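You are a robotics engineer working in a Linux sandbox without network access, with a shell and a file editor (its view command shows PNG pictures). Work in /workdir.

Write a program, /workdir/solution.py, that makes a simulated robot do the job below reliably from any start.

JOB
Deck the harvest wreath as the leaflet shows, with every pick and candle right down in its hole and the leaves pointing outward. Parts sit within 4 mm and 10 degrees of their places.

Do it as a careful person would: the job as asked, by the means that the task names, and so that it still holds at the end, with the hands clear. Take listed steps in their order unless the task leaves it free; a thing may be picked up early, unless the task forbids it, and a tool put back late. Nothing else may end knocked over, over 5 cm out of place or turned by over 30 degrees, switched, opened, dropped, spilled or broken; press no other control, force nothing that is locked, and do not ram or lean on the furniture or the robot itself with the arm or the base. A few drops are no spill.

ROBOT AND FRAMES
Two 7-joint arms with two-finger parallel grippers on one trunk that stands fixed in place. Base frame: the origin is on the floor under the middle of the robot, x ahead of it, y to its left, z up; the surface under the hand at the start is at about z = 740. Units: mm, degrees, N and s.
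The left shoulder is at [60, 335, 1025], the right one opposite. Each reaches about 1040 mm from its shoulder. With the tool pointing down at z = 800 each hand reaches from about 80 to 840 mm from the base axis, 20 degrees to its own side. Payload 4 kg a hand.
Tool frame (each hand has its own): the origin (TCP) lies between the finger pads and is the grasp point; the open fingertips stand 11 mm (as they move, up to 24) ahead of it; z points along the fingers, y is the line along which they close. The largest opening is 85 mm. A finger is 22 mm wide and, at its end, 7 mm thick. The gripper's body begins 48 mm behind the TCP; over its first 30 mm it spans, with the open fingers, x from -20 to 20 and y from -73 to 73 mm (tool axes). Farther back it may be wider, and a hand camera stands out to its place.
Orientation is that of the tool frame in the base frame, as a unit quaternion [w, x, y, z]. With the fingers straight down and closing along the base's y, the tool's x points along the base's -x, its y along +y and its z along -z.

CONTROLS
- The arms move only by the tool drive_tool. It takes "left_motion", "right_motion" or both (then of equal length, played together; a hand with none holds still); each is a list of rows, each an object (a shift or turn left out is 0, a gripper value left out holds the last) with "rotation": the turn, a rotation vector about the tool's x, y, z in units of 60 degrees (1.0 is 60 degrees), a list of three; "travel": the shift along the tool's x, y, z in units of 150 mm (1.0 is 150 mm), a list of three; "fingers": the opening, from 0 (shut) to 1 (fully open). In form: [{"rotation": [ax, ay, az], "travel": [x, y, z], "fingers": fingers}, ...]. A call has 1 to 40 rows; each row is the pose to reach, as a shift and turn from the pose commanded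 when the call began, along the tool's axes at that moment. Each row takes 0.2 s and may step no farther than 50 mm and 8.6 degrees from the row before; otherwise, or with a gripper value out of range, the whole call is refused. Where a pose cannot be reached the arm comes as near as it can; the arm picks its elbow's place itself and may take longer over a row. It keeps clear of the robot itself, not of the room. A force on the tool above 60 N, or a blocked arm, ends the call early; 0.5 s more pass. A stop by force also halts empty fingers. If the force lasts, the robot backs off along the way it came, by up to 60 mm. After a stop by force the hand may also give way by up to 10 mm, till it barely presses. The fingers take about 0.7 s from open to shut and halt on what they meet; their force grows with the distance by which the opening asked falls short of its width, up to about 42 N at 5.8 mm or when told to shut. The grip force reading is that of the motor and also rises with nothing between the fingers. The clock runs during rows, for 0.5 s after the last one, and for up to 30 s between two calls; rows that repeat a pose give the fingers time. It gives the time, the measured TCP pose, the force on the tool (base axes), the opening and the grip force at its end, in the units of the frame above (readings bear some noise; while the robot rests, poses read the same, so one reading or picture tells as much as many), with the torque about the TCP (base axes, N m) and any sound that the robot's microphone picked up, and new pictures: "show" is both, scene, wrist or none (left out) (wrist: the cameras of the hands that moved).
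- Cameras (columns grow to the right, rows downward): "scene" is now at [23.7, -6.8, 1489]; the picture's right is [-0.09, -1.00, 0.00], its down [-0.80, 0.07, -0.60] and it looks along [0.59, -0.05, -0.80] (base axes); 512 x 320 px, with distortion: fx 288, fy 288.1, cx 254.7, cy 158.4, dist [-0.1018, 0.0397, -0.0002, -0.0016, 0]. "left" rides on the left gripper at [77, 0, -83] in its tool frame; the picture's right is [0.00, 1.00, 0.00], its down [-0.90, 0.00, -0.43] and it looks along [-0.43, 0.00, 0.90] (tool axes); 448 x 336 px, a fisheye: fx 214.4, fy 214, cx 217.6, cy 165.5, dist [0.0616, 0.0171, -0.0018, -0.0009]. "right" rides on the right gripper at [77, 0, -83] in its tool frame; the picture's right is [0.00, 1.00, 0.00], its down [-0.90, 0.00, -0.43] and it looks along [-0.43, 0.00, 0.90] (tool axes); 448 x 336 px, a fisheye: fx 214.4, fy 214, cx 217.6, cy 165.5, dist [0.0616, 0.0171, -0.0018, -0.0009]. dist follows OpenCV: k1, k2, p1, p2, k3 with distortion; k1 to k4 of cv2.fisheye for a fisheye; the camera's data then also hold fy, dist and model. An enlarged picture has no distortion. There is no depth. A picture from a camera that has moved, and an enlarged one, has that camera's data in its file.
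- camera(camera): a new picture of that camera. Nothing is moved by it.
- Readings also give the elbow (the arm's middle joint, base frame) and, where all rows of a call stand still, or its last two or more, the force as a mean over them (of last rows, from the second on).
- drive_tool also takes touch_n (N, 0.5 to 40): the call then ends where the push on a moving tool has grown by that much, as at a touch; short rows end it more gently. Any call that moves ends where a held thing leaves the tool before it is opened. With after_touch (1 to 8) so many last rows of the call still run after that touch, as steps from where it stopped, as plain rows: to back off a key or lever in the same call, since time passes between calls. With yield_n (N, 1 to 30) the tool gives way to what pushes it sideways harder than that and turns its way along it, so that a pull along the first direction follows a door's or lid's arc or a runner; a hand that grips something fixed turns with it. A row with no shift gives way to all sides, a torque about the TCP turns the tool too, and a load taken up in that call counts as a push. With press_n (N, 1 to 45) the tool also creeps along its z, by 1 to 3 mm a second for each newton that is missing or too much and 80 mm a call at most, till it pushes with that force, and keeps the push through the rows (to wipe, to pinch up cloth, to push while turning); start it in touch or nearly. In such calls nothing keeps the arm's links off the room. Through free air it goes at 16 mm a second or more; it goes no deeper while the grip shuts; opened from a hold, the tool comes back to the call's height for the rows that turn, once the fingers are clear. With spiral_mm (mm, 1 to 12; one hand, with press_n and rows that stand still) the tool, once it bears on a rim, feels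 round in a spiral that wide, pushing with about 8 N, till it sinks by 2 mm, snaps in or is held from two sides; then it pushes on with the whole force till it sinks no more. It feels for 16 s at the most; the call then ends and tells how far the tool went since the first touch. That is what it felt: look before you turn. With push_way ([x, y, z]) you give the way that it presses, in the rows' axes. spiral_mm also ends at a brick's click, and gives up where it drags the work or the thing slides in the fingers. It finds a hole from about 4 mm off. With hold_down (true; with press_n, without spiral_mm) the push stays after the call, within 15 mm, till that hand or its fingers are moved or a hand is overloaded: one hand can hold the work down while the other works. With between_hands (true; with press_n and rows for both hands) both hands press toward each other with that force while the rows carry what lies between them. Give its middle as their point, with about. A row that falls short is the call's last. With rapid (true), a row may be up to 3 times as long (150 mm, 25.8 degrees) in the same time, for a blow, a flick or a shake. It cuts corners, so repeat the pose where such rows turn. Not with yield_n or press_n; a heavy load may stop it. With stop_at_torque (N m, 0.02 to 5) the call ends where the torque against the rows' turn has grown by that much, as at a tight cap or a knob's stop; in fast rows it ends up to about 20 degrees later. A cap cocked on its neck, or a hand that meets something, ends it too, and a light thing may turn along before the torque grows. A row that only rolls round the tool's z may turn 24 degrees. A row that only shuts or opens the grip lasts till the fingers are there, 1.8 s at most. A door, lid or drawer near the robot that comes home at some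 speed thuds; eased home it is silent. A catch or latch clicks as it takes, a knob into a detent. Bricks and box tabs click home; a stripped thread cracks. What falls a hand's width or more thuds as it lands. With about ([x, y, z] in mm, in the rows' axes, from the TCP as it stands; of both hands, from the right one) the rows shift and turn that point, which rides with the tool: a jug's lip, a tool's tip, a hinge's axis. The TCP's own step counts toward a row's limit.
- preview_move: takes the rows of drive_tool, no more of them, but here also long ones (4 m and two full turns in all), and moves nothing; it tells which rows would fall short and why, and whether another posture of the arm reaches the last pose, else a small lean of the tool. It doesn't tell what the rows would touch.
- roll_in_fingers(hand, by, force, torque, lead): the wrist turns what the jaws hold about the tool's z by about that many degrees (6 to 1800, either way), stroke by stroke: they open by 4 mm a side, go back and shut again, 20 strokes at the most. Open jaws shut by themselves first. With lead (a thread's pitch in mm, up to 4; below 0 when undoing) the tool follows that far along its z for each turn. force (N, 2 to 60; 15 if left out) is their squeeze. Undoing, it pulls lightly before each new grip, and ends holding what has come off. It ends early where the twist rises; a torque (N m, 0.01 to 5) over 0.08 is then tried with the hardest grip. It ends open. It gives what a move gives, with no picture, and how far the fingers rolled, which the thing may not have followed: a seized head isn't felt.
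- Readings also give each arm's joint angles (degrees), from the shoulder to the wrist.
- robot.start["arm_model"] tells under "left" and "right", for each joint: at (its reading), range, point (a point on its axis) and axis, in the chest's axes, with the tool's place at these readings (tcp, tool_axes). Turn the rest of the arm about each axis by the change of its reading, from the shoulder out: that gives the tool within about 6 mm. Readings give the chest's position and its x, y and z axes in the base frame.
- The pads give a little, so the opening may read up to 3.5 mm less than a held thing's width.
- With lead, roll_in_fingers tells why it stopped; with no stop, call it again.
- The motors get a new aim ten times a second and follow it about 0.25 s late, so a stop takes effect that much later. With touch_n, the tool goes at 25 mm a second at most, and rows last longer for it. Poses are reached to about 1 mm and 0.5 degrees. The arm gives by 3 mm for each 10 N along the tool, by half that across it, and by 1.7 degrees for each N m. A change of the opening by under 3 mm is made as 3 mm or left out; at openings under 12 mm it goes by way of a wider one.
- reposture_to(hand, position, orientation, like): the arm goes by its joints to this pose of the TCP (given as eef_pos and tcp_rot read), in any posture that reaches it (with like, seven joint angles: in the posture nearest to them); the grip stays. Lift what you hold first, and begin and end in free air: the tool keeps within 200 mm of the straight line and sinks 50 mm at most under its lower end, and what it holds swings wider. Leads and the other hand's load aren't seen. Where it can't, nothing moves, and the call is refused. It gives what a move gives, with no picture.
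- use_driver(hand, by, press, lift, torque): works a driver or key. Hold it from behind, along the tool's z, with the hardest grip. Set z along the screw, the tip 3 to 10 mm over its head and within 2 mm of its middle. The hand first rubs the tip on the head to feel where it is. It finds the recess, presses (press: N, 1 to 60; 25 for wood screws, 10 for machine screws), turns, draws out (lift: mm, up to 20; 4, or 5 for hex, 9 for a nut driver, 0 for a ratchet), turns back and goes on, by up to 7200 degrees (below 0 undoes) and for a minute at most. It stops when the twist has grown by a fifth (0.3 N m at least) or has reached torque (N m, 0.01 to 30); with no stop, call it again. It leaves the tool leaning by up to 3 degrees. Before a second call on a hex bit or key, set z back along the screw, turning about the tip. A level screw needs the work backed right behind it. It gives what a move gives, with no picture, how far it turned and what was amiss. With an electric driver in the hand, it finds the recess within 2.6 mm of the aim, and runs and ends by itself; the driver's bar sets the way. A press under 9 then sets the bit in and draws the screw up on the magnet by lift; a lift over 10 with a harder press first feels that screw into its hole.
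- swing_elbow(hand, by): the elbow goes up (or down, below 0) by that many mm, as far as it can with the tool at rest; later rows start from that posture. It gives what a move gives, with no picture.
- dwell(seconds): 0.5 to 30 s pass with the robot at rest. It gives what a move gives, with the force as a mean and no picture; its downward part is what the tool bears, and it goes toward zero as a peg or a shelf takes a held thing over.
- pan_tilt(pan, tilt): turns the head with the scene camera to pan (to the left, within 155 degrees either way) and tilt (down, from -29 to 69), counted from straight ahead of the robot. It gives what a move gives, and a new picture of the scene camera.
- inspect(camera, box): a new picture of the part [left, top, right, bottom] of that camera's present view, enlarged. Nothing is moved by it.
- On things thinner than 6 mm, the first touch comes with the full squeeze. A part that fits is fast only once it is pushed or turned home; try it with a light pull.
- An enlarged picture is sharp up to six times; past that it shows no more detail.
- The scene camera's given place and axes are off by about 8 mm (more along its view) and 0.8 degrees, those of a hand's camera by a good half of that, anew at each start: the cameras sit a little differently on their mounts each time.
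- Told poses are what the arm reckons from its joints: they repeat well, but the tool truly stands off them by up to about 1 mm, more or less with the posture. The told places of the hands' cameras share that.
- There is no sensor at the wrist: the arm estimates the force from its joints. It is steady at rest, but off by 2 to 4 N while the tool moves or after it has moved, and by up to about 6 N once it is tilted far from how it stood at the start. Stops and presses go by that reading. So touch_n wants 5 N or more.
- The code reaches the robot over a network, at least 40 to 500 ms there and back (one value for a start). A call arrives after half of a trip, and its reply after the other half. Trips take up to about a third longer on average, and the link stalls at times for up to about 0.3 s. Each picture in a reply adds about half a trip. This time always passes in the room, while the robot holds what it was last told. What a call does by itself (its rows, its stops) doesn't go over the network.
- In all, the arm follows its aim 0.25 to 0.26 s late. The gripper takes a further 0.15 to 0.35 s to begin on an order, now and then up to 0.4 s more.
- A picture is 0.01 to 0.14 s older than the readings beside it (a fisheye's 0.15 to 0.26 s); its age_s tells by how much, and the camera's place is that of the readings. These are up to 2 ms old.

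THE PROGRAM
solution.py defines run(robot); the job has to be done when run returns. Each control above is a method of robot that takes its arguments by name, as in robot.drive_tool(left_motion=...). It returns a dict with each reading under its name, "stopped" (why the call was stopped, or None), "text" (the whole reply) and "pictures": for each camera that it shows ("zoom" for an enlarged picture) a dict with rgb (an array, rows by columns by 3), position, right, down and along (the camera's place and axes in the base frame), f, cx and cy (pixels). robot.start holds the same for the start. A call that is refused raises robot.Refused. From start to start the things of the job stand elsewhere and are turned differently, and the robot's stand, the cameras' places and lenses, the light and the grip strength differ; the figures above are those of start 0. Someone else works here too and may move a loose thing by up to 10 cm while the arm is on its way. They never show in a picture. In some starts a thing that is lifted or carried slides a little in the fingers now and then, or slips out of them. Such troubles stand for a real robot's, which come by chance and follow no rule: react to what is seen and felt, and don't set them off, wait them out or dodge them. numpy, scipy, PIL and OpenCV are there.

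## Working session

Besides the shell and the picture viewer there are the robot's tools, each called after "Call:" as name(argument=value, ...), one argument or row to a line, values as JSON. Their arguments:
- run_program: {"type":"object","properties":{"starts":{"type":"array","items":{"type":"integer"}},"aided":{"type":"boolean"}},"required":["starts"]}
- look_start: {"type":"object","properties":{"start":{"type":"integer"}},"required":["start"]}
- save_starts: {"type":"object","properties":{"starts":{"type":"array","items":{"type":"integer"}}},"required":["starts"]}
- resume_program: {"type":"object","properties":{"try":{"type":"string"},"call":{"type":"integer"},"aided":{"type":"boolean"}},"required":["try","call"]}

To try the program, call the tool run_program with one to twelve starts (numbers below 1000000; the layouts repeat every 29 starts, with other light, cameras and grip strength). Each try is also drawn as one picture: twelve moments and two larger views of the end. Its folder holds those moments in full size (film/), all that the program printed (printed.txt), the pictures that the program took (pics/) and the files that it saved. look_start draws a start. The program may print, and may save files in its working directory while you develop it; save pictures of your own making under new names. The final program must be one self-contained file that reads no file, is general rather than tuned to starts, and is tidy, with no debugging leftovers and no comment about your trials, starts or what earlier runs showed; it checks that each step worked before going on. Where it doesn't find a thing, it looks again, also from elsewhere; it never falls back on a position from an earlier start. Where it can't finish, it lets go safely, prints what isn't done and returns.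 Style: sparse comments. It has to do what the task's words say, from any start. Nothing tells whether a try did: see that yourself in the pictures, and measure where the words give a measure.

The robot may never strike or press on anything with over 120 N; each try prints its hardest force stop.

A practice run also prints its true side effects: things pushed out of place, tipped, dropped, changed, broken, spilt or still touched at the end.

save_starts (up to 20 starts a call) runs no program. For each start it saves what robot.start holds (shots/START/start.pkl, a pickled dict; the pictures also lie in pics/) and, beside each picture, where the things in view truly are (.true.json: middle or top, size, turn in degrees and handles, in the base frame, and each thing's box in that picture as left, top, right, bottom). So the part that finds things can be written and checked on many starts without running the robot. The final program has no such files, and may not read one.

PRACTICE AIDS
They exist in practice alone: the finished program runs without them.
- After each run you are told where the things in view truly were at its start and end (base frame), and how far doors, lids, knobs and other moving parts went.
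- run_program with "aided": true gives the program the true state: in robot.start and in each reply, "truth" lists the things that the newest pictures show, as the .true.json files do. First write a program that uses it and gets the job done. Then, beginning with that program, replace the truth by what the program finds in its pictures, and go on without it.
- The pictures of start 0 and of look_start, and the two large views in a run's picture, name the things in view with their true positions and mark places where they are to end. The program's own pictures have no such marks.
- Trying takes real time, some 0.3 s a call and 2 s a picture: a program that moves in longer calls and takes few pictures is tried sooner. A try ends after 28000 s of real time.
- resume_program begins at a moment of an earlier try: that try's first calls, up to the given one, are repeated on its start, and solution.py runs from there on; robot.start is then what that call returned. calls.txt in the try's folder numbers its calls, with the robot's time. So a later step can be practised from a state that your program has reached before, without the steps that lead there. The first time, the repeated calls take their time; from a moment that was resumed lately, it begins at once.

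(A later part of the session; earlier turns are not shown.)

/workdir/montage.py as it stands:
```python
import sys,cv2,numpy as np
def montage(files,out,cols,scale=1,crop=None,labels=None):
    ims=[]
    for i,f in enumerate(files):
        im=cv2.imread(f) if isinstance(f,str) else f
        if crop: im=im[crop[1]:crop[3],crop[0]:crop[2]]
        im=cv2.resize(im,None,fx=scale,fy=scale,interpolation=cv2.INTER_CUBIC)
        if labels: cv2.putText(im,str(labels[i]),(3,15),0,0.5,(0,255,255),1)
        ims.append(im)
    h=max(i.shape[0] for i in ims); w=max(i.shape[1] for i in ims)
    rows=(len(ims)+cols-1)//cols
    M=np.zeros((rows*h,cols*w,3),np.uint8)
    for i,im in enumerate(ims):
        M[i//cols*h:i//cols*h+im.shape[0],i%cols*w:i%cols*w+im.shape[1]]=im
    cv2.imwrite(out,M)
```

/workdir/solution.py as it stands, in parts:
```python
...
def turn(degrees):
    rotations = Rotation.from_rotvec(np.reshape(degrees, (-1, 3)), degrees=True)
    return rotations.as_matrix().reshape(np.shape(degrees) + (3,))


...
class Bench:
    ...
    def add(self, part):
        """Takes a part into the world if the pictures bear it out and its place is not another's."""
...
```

View /workdir/v/c1.png

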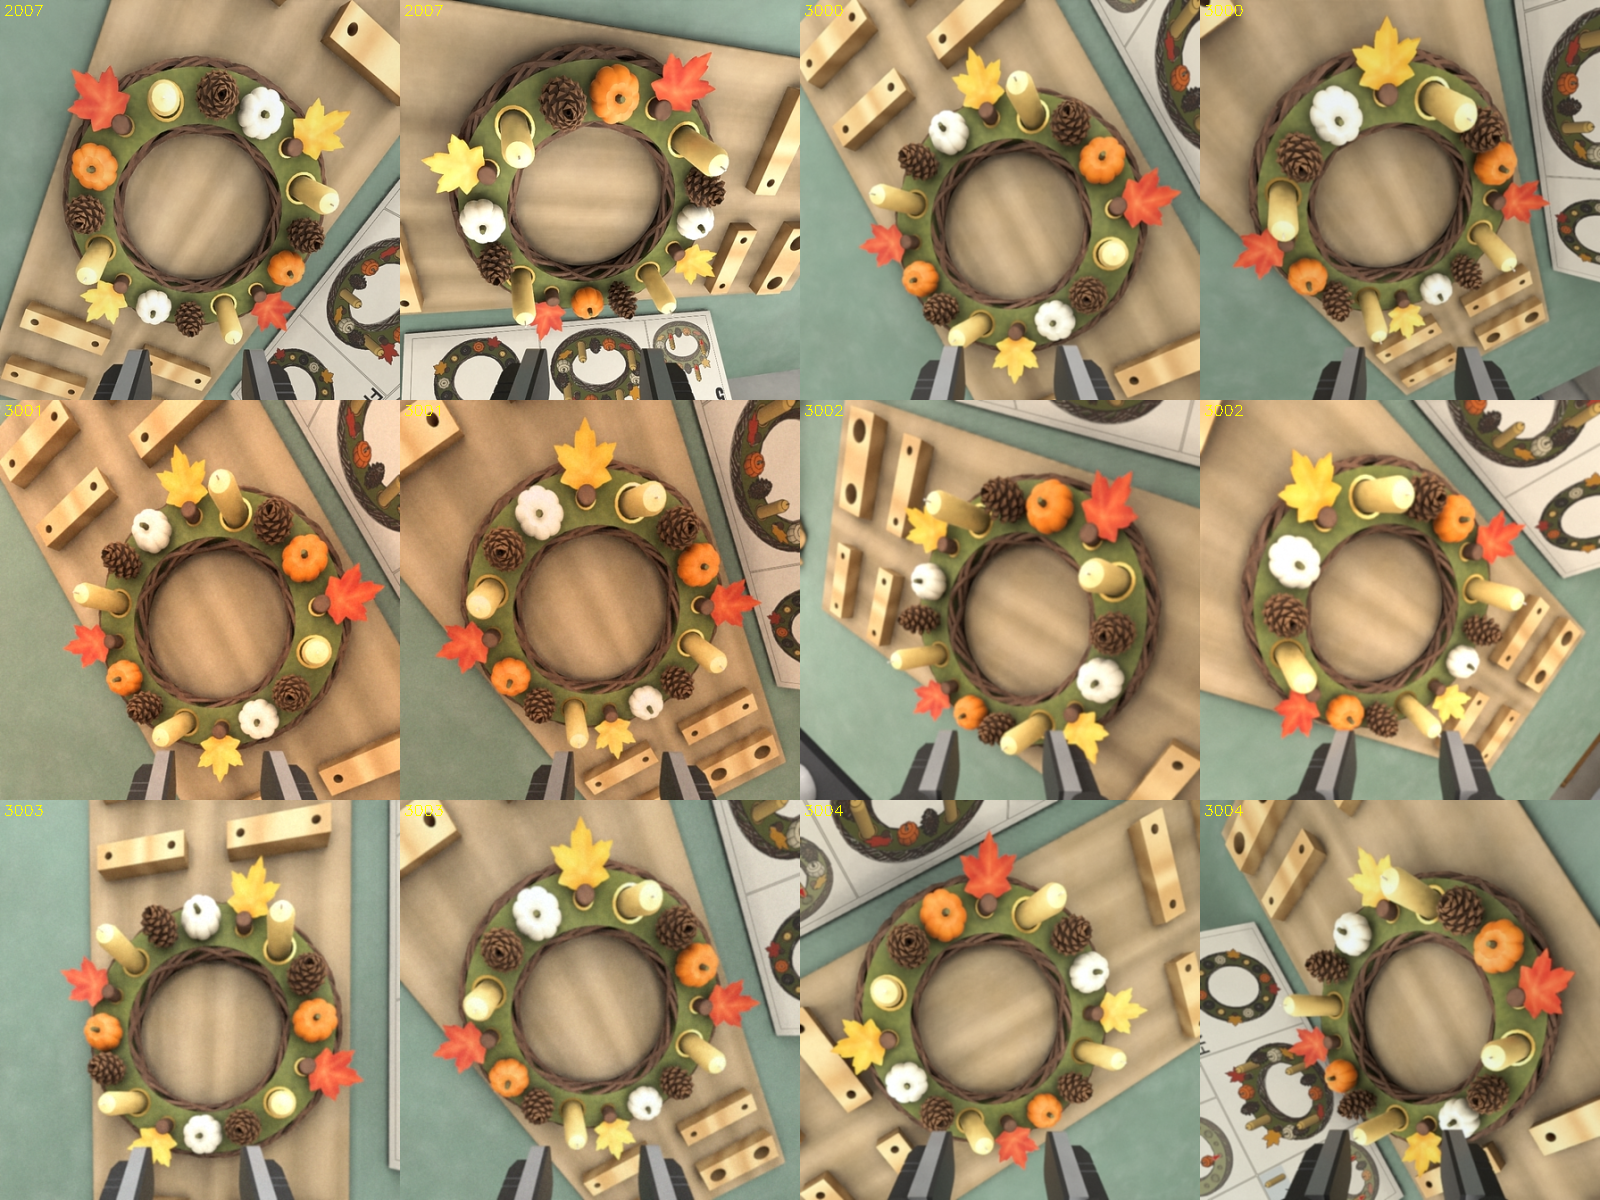

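View /workdir/v/c2.png

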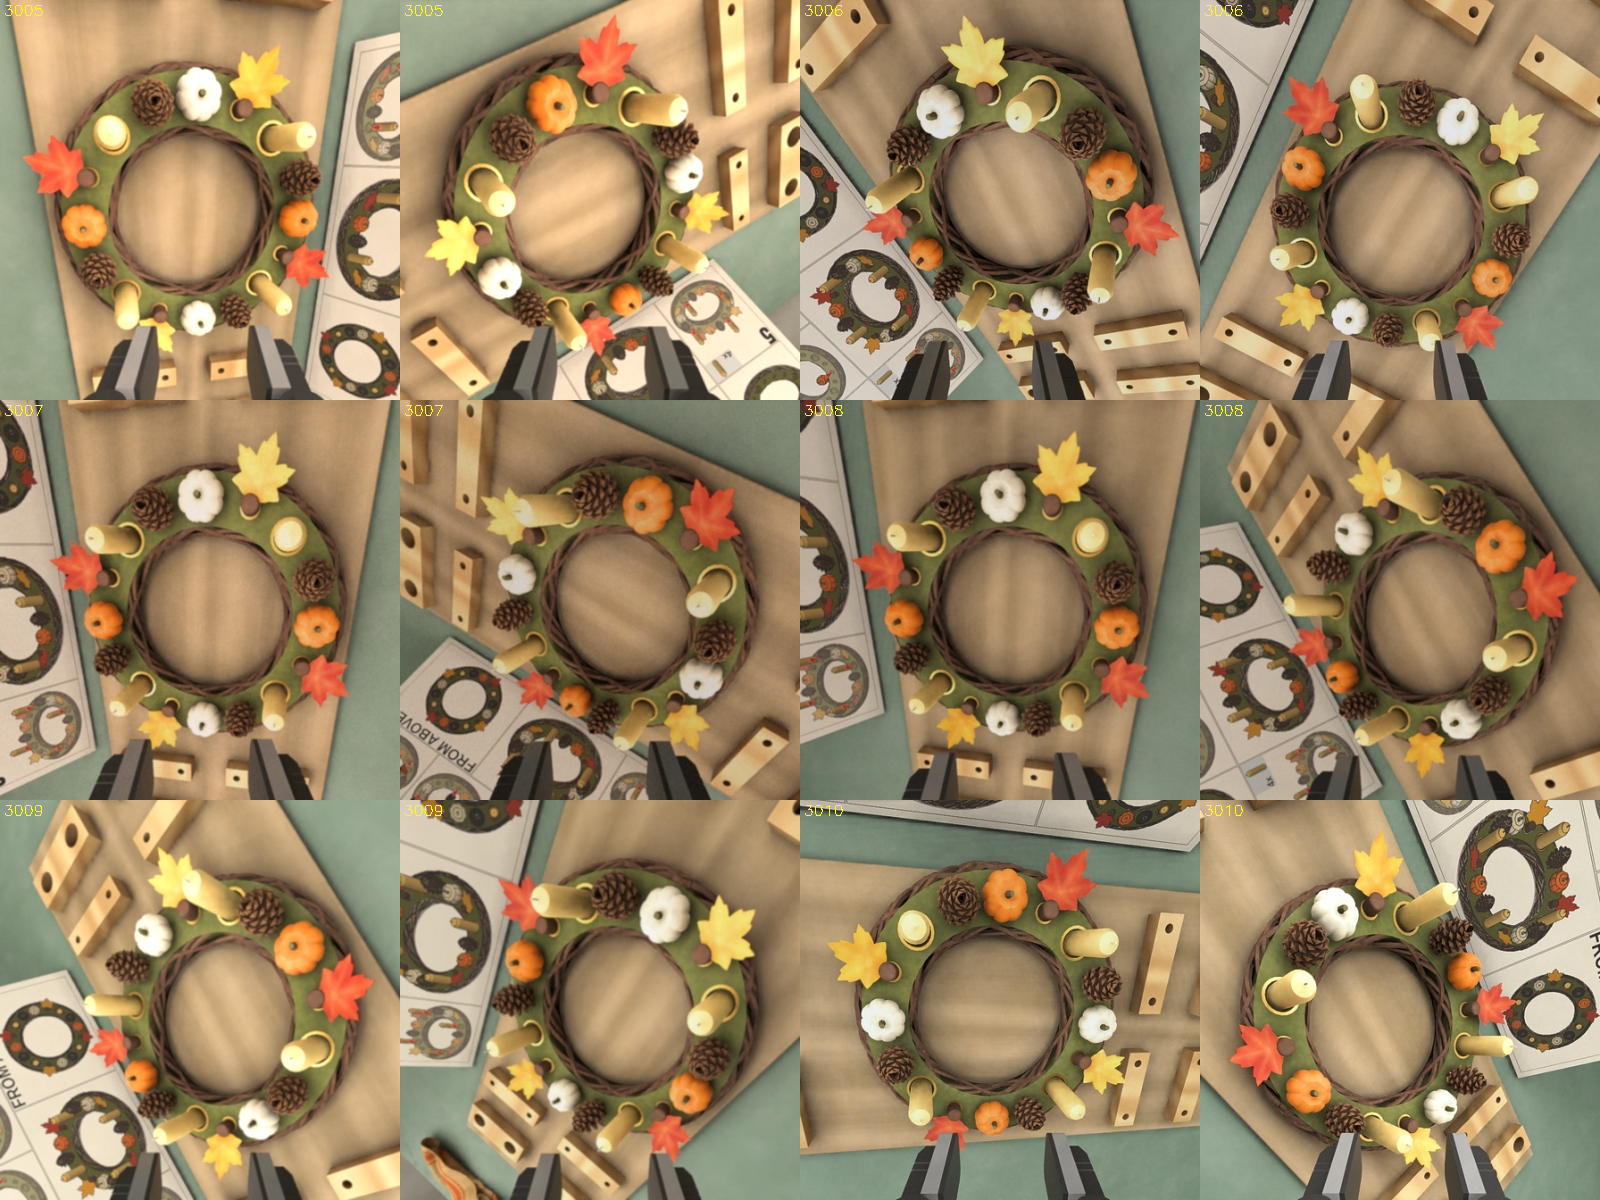

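View /workdir/runs/046_start3010/film.png

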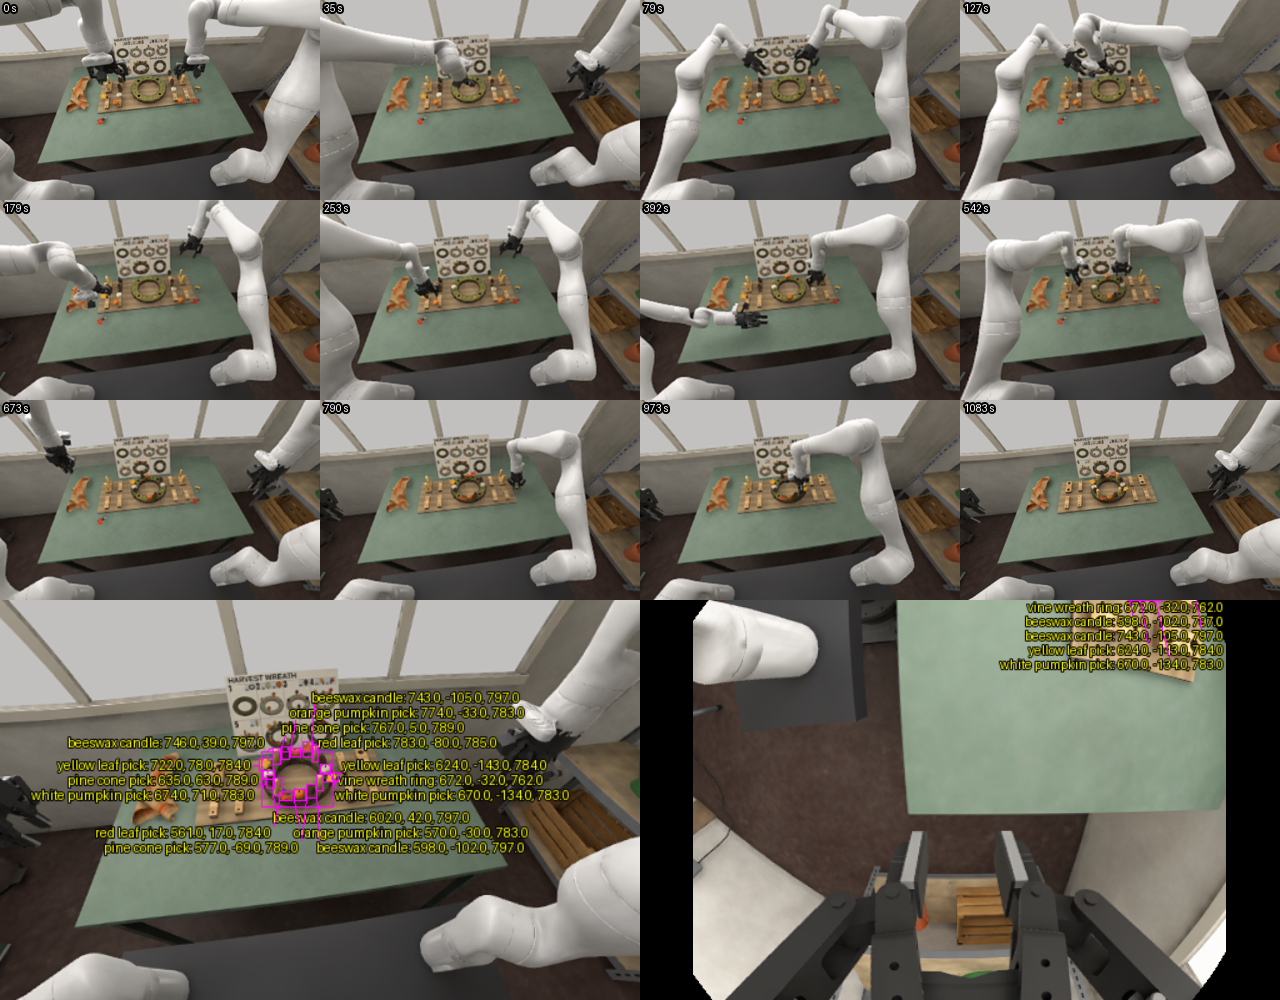

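View /workdir/runs/046_start3004/film.png

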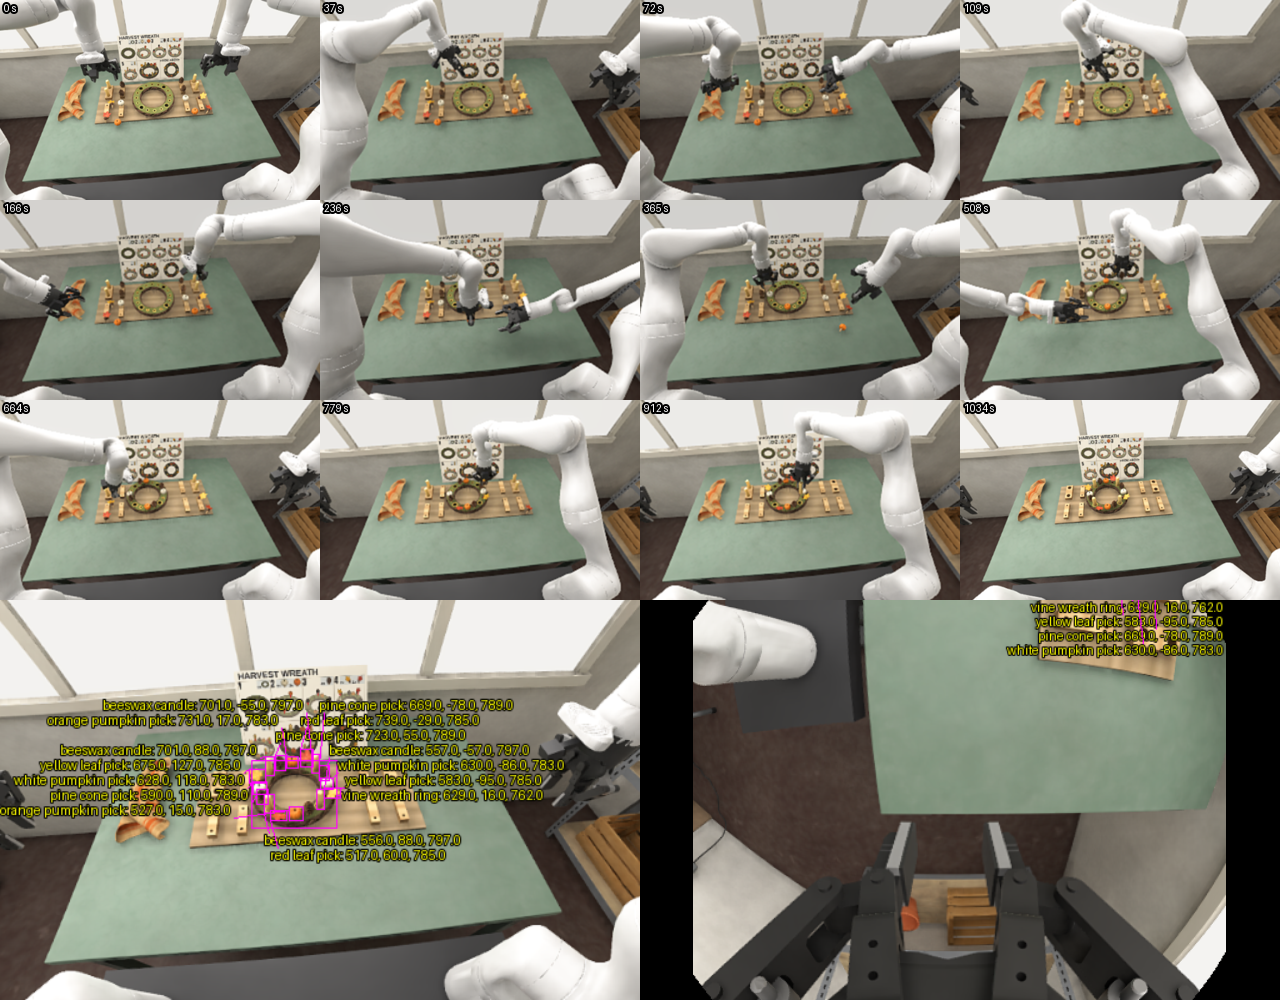

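```bash
cd /workdir && ls runs/046_start3004 runs/046_start3004/film; head -c 1500 runs/046_start3004/calls.txt; echo; ls runs/046_start3004/pics | grep scene | grep png | head -60; cat callpics.py; ls *.md *.txt 2>/dev/null
```

```text
runs/046_start3004:
calls.txt
film
film.png
pics
printed.txt
solution.py

runs/046_start3004/film:
00_0s.png
01_37s.png
02_72s.png
03_109s.png
04_166s.png
05_236s.png
06_365s.png
07_508s.png
08_664s.png
09_779s.png
10_912s.png
11_1034s.png
1 1.6 s drive_tool
2 3.4 s drive_tool
3 3.6 s inspect
4 6.5 s drive_tool
5 7.8 s dwell
6 8.0 s inspect
7 13.2 s drive_tool
8 17.5 s drive_tool
9 18.7 s dwell
10 19.0 s inspect
11 22.9 s drive_tool
12 26.2 s drive_tool
13 27.5 s dwell
14 27.7 s inspect
15 32.0 s drive_tool
16 33.3 s dwell
17 33.5 s inspect
18 37.4 s drive_tool
19 38.6 s dwell
20 38.9 s inspect
21 43.6 s drive_tool
22 47.8 s drive_tool
23 49.0 s dwell
24 49.2 s inspect
25 53.0 s drive_tool
26 54.2 s dwell
27 54.5 s inspect
28 59.8 s drive_tool
29 61.0 s dwell
30 61.3 s inspect
31 66.2 s drive_tool
32 67.4 s dwell
33 67.6 s inspect
34 71.8 s drive_tool
35 75.2 s drive_tool
36 78.7 s drive_tool
37 80.0 s dwell
38 80.2 s inspect
39 85.1 s drive_tool
40 86.3 s dwell
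41 86.5 s inspect
42 91.9 s drive_tool
43 97.3 s reposture_to
44 98.5 s dwell
45 98.8 s inspect
46 102.3 s drive_tool
47 103.5 s dwell
48 103.7 s inspect
49 107.5 s drive_tool
50 108.7 s dwell
51 108.9 s inspect
52 112.8 s drive_tool
53 114.0 s dwell
54 114.2 s inspect
55 118.5 s drive_tool
56 122.2 s drive_tool
57 125.7 s reposture_to
58 126.9 s dwell
59 127.2 s inspect
60 131.6 s drive_tool
61 132.8 s dwell
62 133.1 s inspect
63 137.5 s drive_tool
64 138.8 s dwell
65 139.0 s inspect
66 143.9 s drive_tool
67 145.1 s dwell
68 145.3 s inspect
69 148.7 s drive_tool
70 149.9 s dwell
71 150.2 s inspect
72 154.5 s drive_tool
73 155.7 s dwell
74 155.9 s inspect
75 160.9 s drive_tool
76 162.1 s dwell
77 162.3 s inspect
78 165.7 s drive_tool
79 166.9 s dwell
80
000_scene.png
import glob,cv2,json,sys,numpy as np
from montage import montage
run,a,b=sys.argv[1],int(sys.argv[2]),int(sys.argv[3])
z=sorted(glob.glob(f'runs/{run}/pics/*_zoom.png'),key=lambda f:int(f.split('/')[-1].split('_')[0]))
ts=[l.split() for l in open(f'runs/{run}/calls.txt') if 'inspect' in l]
fs=[];ls=[]
for f,t in zip(z,ts):
    if a<=int(t[0])<=b:
        d=json.load(open(f[:-4]+'.json')); P,A=np.array(d['position']),np.array(d['along'])
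        hit=P+A*(750-P[2])/A[2]
        fs.append(cv2.resize(cv2.imread(f),(320,320),interpolation=cv2.INTER_AREA)); ls.append('%s %ss (%d,%d)'%(t[0],t[1],hit[0],hit[1]))
montage(fs,'v/r.png',5,labels=ls)
print(len(fs))
dbg.txt
```

```bash
cd /workdir && export OMP_NUM_THREADS=1; python callpics.py 046_start3004 76 170; sed -n 76,150p runs/046_start3004/calls.txt | tr '\n' ';'
```

```text
23
76 162.1 s dwell;77 162.3 s inspect;78 165.7 s drive_tool;79 166.9 s dwell;80 167.1 s inspect;81 170.4 s drive_tool;82 173.5 s drive_tool;83 174.8 s dwell;84 175.0 s inspect;85 179.3 s drive_tool;86 180.6 s dwell;87 180.8 s inspect;88 184.3 s drive_tool;89 185.6 s dwell;90 185.8 s inspect;91 189.5 s drive_tool;92 193.0 s drive_tool;93 194.2 s dwell;94 194.5 s inspect;95 197.8 s drive_tool;96 199.0 s dwell;97 199.2 s inspect;98 212.1 s drive_tool;99 216.0 s drive_tool;100 217.2 s dwell;101 217.5 s inspect;102 219.0 s drive_tool;103 221.8 s drive_tool;104 223.9 s drive_tool;105 225.4 s drive_tool;106 227.9 s drive_tool;107 232.2 s drive_tool;108 236.3 s reposture_to;109 237.6 s dwell;110 237.8 s inspect;111 241.9 s drive_tool;112 243.2 s dwell;113 243.4 s inspect;114 243.8 s inspect;115 249.1 s drive_tool;116 253.5 s drive_tool;117 257.0 s reposture_to;118 258.5 s drive_tool;119 259.8 s dwell;120 260.0 s inspect;121 263.7 s drive_tool;122 265.0 s dwell;123 265.2 s inspect;124 266.0 s inspect;125 269.5 s drive_tool;126 271.1 s drive_tool;127 273.7 s drive_tool;128 276.0 s drive_tool;129 278.6 s drive_tool;130 279.8 s dwell;131 280.0 s inspect;132 282.6 s drive_tool;133 286.8 s drive_tool;134 288.0 s dwell;135 288.2 s inspect;136 289.9 s drive_tool;137 292.7 s drive_tool;138 294.8 s drive_tool;139 296.9 s drive_tool;140 300.9 s drive_tool;141 302.2 s dwell;142 302.4 s inspect;143 302.8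 s inspect;144 304.5 s drive_tool;145 306.1 s drive_tool;146 308.7 s drive_tool;147 310.8 s drive_tool;148 313.2 s drive_tool;149 314.4 s dwell;150 314.6 s inspect;
```

View /workdir/v/r.png

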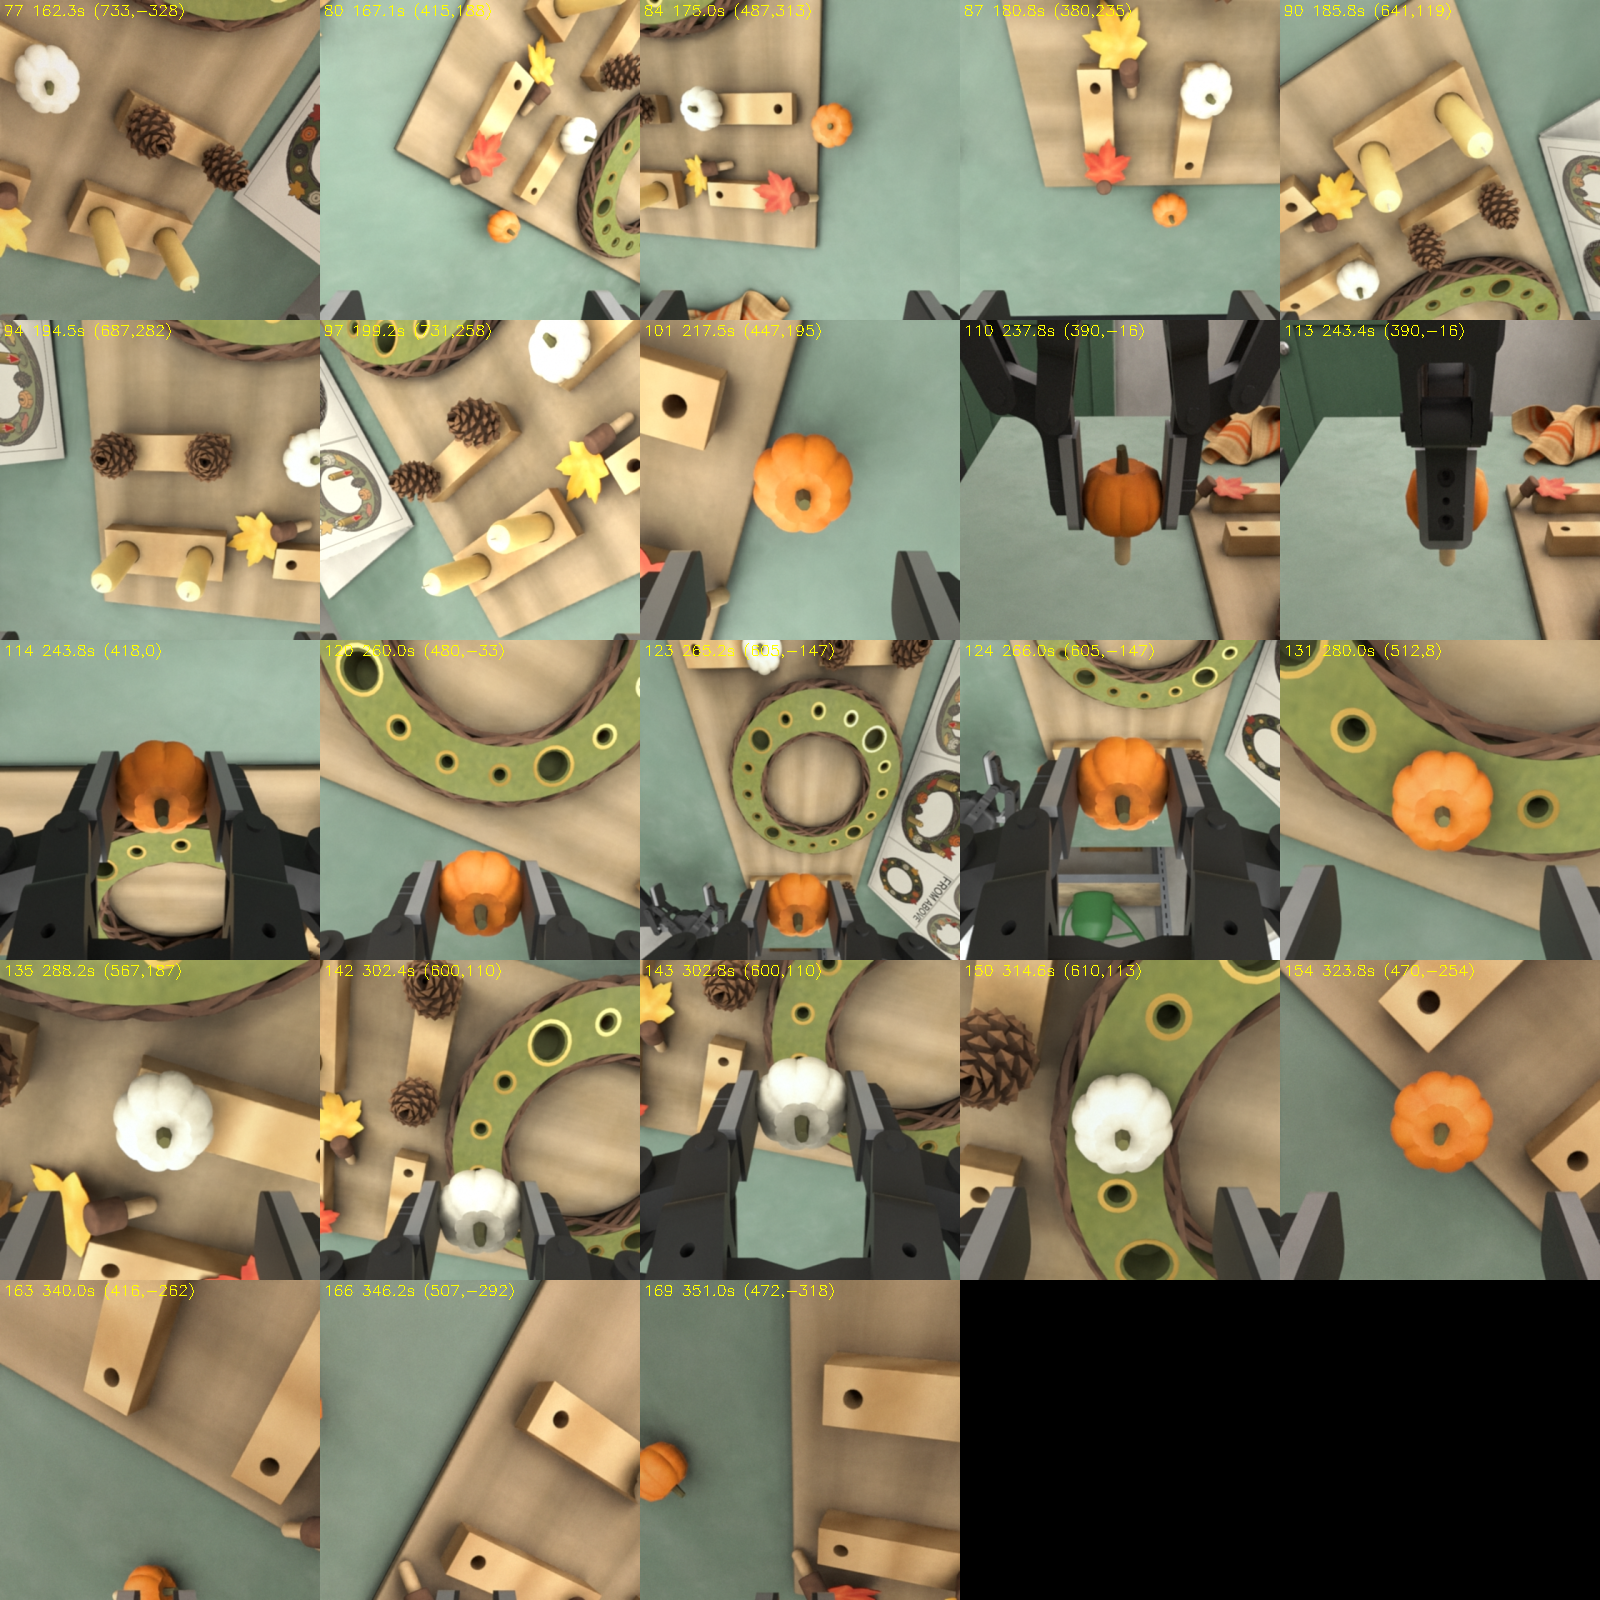

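Call:
look_start(
  start=3010,
)

```text
t: 0.0
left_eef_pos: [442.6, 124.6, 1090.2]
left_tcp_rot: [0.0, 0.0, 1.0, 0.0]
left_contact_force: [0.0, 0.0, 0.0]
left_ft_torque: [0.0, 0.0, 0.0]
left_opening: 85.1
left_grasp_force: 0.1
left_joint angles: [3.0, 20.6, -37.4, 77.4, 12.4, 86.1, 140.5]
left_elbow: [205.0, 328.9, 1420.1]
right_eef_pos: [493.1, -228.5, 1017.9]
right_tcp_rot: [0.001, 0.0, 1.0, -0.001]
right_contact_force: [0.0, 0.0, 0.0]
right_ft_torque: [0.0, 0.0, 0.0]
right_opening: 85.1
right_grasp_force: 0.0
right_joint angles: [-24.9, 33.1, -63.6, 85.7, 29.9, 79.7, 139.7]
right_elbow: [260.0, -433.1, 1380.9]
chest position: [-0.0, -0.0, 1024.8]
chest axes: [[1.0, 0.0004, 0.0], [-0.0004, 1.0, 0.0], [0.0, 0.0, 1.0]]
head pan, tilt: [-8.5, 53.7]
pictures: runs/047_start3010/pics/000_scene.png, runs/047_start3010/pics/000_right.png, runs/047_start3010/pics/000_left.png
```

```bash
cd /workdir && cat > measure46.py <<'EOF'
import numpy as np
# ring (x,y,turn); then candle, red, orange, cone, candle, yellow, white, cone, candle, red, orange, cone, candle, yellow, white
D={
2007:((605,-15,-90),[(677,58,797),(493,31,784,68),(503,-15,783),(566,80,789),(533,57,797),(559,-126,785,158),(604,87,783),(699,24,789),(677,-87,797),(717,-60,785,-111),(707,-14,783),(645,-109,789),(533,-88,797),(651,97,784,-22),(606,-117,783)]),
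3000:((617,-128,-90),[(689,-56,797),(505,-82,784,67),(514,-129,783),(577,-34,789),(544,-57,797),(570,-240,784,156),(616,-26,783),(711,-89,789),(544,-200,797),(729,-174,784,-112),(719,-127,783),(656,-223,789),(689,-200,797),(662,-16,784,-20),(618,-230,783)]),
3001:((620,-19,-90),[(549,53,797),(508,27,784,69),(518,-19,783),(714,19,789),(693,52,797),(667,92,785,-26),(620,83,783),(582,76,789),(692,-91,797),(732,-65,784,-110),(722,-19,783),(526,-57,789),(547,-90,797),(573,-130,784,157),(620,-121,783)]),
3002:((605,-15,-90),[(533,57,797),(717,-61,784,-113),(503,-15,783),(566,79,789),(677,58,797),(559,-127,784,158),(605,87,783),(699,24,789),(533,-87,797),(494,31,785,67),(707,-15,783),(511,-54,789),(678,-87,797),(651,97,784,-23),(606,-117,783)]),
3003:((605,-15,-90),[(677,58,797),(493,32,784,67),(503,-15,783),(699,24,789),(532,57,797),(651,97,785,-22),(605,87,783),(566,79,789),(678,-87,797),(717,-60,784,-110),(707,-14,783),(644,-109,789),(532,-87,797),(559,-127,784,159),(606,-117,783)]),
3004:((629,16,-90),[(556,88,797),(517,60,785,74),(527,15,783),(590,110,789),(701,88,797),(583,-95,785,157),(628,118,783),(723,55,789),(557,-57,797),(739,-29,785,-112),(731,17,783),(669,-78,789),(701,-55,797),(675,127,785,-22),(630,-86,783)]),
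3005:((663,69,-91),[(593,143,797),(773,21,785,-114),(765,68,783),(568,31,789),(737,140,797),(615,-41,784,157),(664,172,783),(626,164,789),(734,-4,797),(552,117,784,67),(561,71,783),(758,107,789),(590,-1,797),(711,179,785,-24),(662,-33,783)]),
3006:((705,-65,-90),[(633,8,797),(817,-111,784,-112),(603,-65,783),(666,29,789),(777,7,797),(750,47,784,-19),(705,38,783),(799,-25,789),(633,-137,797),(593,-19,784,68),(807,-64,783),(744,-159,789),(778,-137,797),(658,-176,784,156),(706,-167,783)]),
3007:((702,-24,-89),[(629,47,797),(591,20,785,70),(805,-22,783),(662,70,789),(774,50,797),(747,88,784,-22),(701,78,783),(796,16,789),(632,-97,797),(815,-69,784,-113),(600,-26,783),(743,-118,789),(776,-95,797),(657,-136,784,157),(704,-126,783)]),
3008:((705,-15,-90),[(633,57,797),(594,30,785,70),(603,-16,783),(666,79,789),(778,57,797),(660,-127,785,159),(705,87,783),(799,24,789),(633,-87,797),(816,-61,785,-113),(807,-14,783),(744,-109,789),(778,-88,797),(751,96,785,-23),(705,-117,783)]),
3009:((605,-115,-90),[(677,-43,797),(494,-69,785,68),(503,-116,783),(566,-21,789),(532,-43,797),(560,-227,784,159),(605,-13,783),(699,-76,789),(677,-187,797),(717,-161,784,-112),(707,-114,783),(511,-154,789),(533,-187,797),(652,-3,784,-24),(606,-217,783)]),
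3010:((672,-32,179),[(602,42,797),(783,-80,785,-114),(570,-30,783),(635,63,789),(746,39,797),(722,78,784,-27),(674,71,783),(767,5,789),(598,-102,797),(561,17,784,67),(774,-33,783),(577,-69,789),(743,-105,797),(624,-143,784,157),(670,-134,783)]),
}
kinds='candle leaf pumpkin cone candle leaf pumpkin cone candle leaf pumpkin cone candle leaf pumpkin'.split()
base=dict(pumpkin=0,cone=22.5,candle=45,leaf=67.5)
wrap=lambda a,p:(a+p/2)%p-p/2
for s,((x,y,t),ps) in D.items():
    off=[];turn=[];z={}
    for k,p in zip(kinds,ps):
        a=np.degrees(np.arctan2(p[1]-y,p[0]-x)); a0=a-wrap(a-t-base[k],90)
        r=121 if k=='leaf' else 102
        off.append(np.hypot(p[0]-x-r*np.cos(np.radians(a0)),p[1]-y-r*np.sin(np.radians(a0))))
        z.setdefault(k,set()).add(p[2])
        if k=='leaf': turn.append(abs(wrap(p[3]+90-a0,360)))
    print(s,'worst offset %.1f mm, worst leaf turn %.1f deg'%(max(off),max(turn)),{k:sorted(v) for k,v in z.items()})
EOF
python measure46.py; for s in 3002 3006; do python - <<EOF
import re
L=open('/workdir/runs/046_start$s/calls.txt').read().splitlines()
print($s,len(L))
EOF
done; cmp solution.py runs/046_start3010/solution.py && echo same; grep -n "#" solution.py | head -40
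```

```text
2007 worst offset 1.3 mm, worst leaf turn 1.5 deg {'candle': [797], 'leaf': [784, 785], 'pumpkin': [783], 'cone': [789]}
3000 worst offset 1.4 mm, worst leaf turn 2.5 deg {'candle': [797], 'leaf': [784], 'pumpkin': [783], 'cone': [789]}
3001 worst offset 1.4 mm, worst leaf turn 3.5 deg {'candle': [797], 'leaf': [784, 785], 'pumpkin': [783], 'cone': [789]}
3002 worst offset 1.0 mm, worst leaf turn 0.5 deg {'candle': [797], 'leaf': [784, 785], 'pumpkin': [783], 'cone': [789]}
3003 worst offset 1.3 mm, worst leaf turn 2.5 deg {'candle': [797], 'leaf': [784, 785], 'pumpkin': [783], 'cone': [789]}
3004 worst offset 2.3 mm, worst leaf turn 6.5 deg {'candle': [797], 'leaf': [785], 'pumpkin': [783], 'cone': [789]}
3005 worst offset 1.3 mm, worst leaf turn 0.5 deg {'candle': [797], 'leaf': [784, 785], 'pumpkin': [783], 'cone': [789]}
3006 worst offset 1.3 mm, worst leaf turn 3.5 deg {'candle': [797], 'leaf': [784], 'pumpkin': [783], 'cone': [789]}
3007 worst offset 1.6 mm, worst leaf turn 1.5 deg {'candle': [797], 'leaf': [784, 785], 'pumpkin': [783], 'cone': [789]}
3008 worst offset 1.5 mm, worst leaf turn 2.5 deg {'candle': [797], 'leaf': [785], 'pumpkin': [783], 'cone': [789]}
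3009 worst offset 1.3 mm, worst leaf turn 1.5 deg {'candle': [797], 'leaf': [784, 785], 'pumpkin': [783], 'cone': [789]}
3010 worst offset 2.0 mm, worst leaf turn 3.5 deg {'candle': [797], 'leaf': [784, 785], 'pumpkin': [783], 'cone': [789]}
3002 628
3006 621
same
12:# ---------------------------------------------------------------- geometry
245:# The leaflet's view from above, clockwise from the far hole, and its steps.
249:# The ring's frame is the middle of its top face; each hole's x points outward.
254:# The board's frame is the middle of its top face.
326:        # Till the leaflet has been seen, the whole strip behind the board is kept clear.
430:# ---------------------------------------------------------------- pictures, ring and board
464:    # What is burnt out stays bright.
679:# ---------------------------------------------------------------- parts in pictures
681:# Each material from its shadow to its highlight, and how far it strays in redness and blueness.
781:                # A hole's rim has nearly the colour of the wax.
947:# ---------------------------------------------------------------- arms
1216:        # Where the elbow has strayed, the tool can still take the way that it would in the usual posture.
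1302:# ---------------------------------------------------------------- planning
1527:# ---------------------------------------------------------------- finding things
1595:        # At a second try one hand's camera will do, and at a third fewer views.
1696:        # A slanting view is too coarse for a small correction.
1713:# ---------------------------------------------------------------- the job
```

View /workdir/runs/047_start3010/pics/000_scene.png

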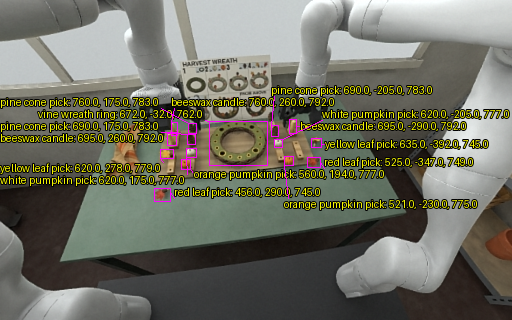

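```bash
cd /workdir && export OMP_NUM_THREADS=1 && python - <<'EOF'
import glob,cv2,json,numpy as np
from montage import montage
for s in (3002,3006):
    run=f'046_start{s}'
    z=sorted(glob.glob(f'runs/{run}/pics/*_zoom.png'),key=lambda f:int(f.split('/')[-1].split('_')[0]))
    ts=[l.split() for l in open(f'runs/{run}/calls.txt') if 'inspect' in l]
    lo,hi=(200,640) if s==3002 else (700,1220)
    fs=[];ls=[]
    for f,t in zip(z,ts):
        if lo<=float(t[1])<=hi:
            fs.append(cv2.resize(cv2.imread(f),(180,180),interpolation=cv2.INTER_AREA)); ls.append('%s %ss'%(t[0],t[1]))
    montage(fs,f'v/s{s}.png',10,labels=ls); print(len(fs))
EOF
```

```text
51
31
```

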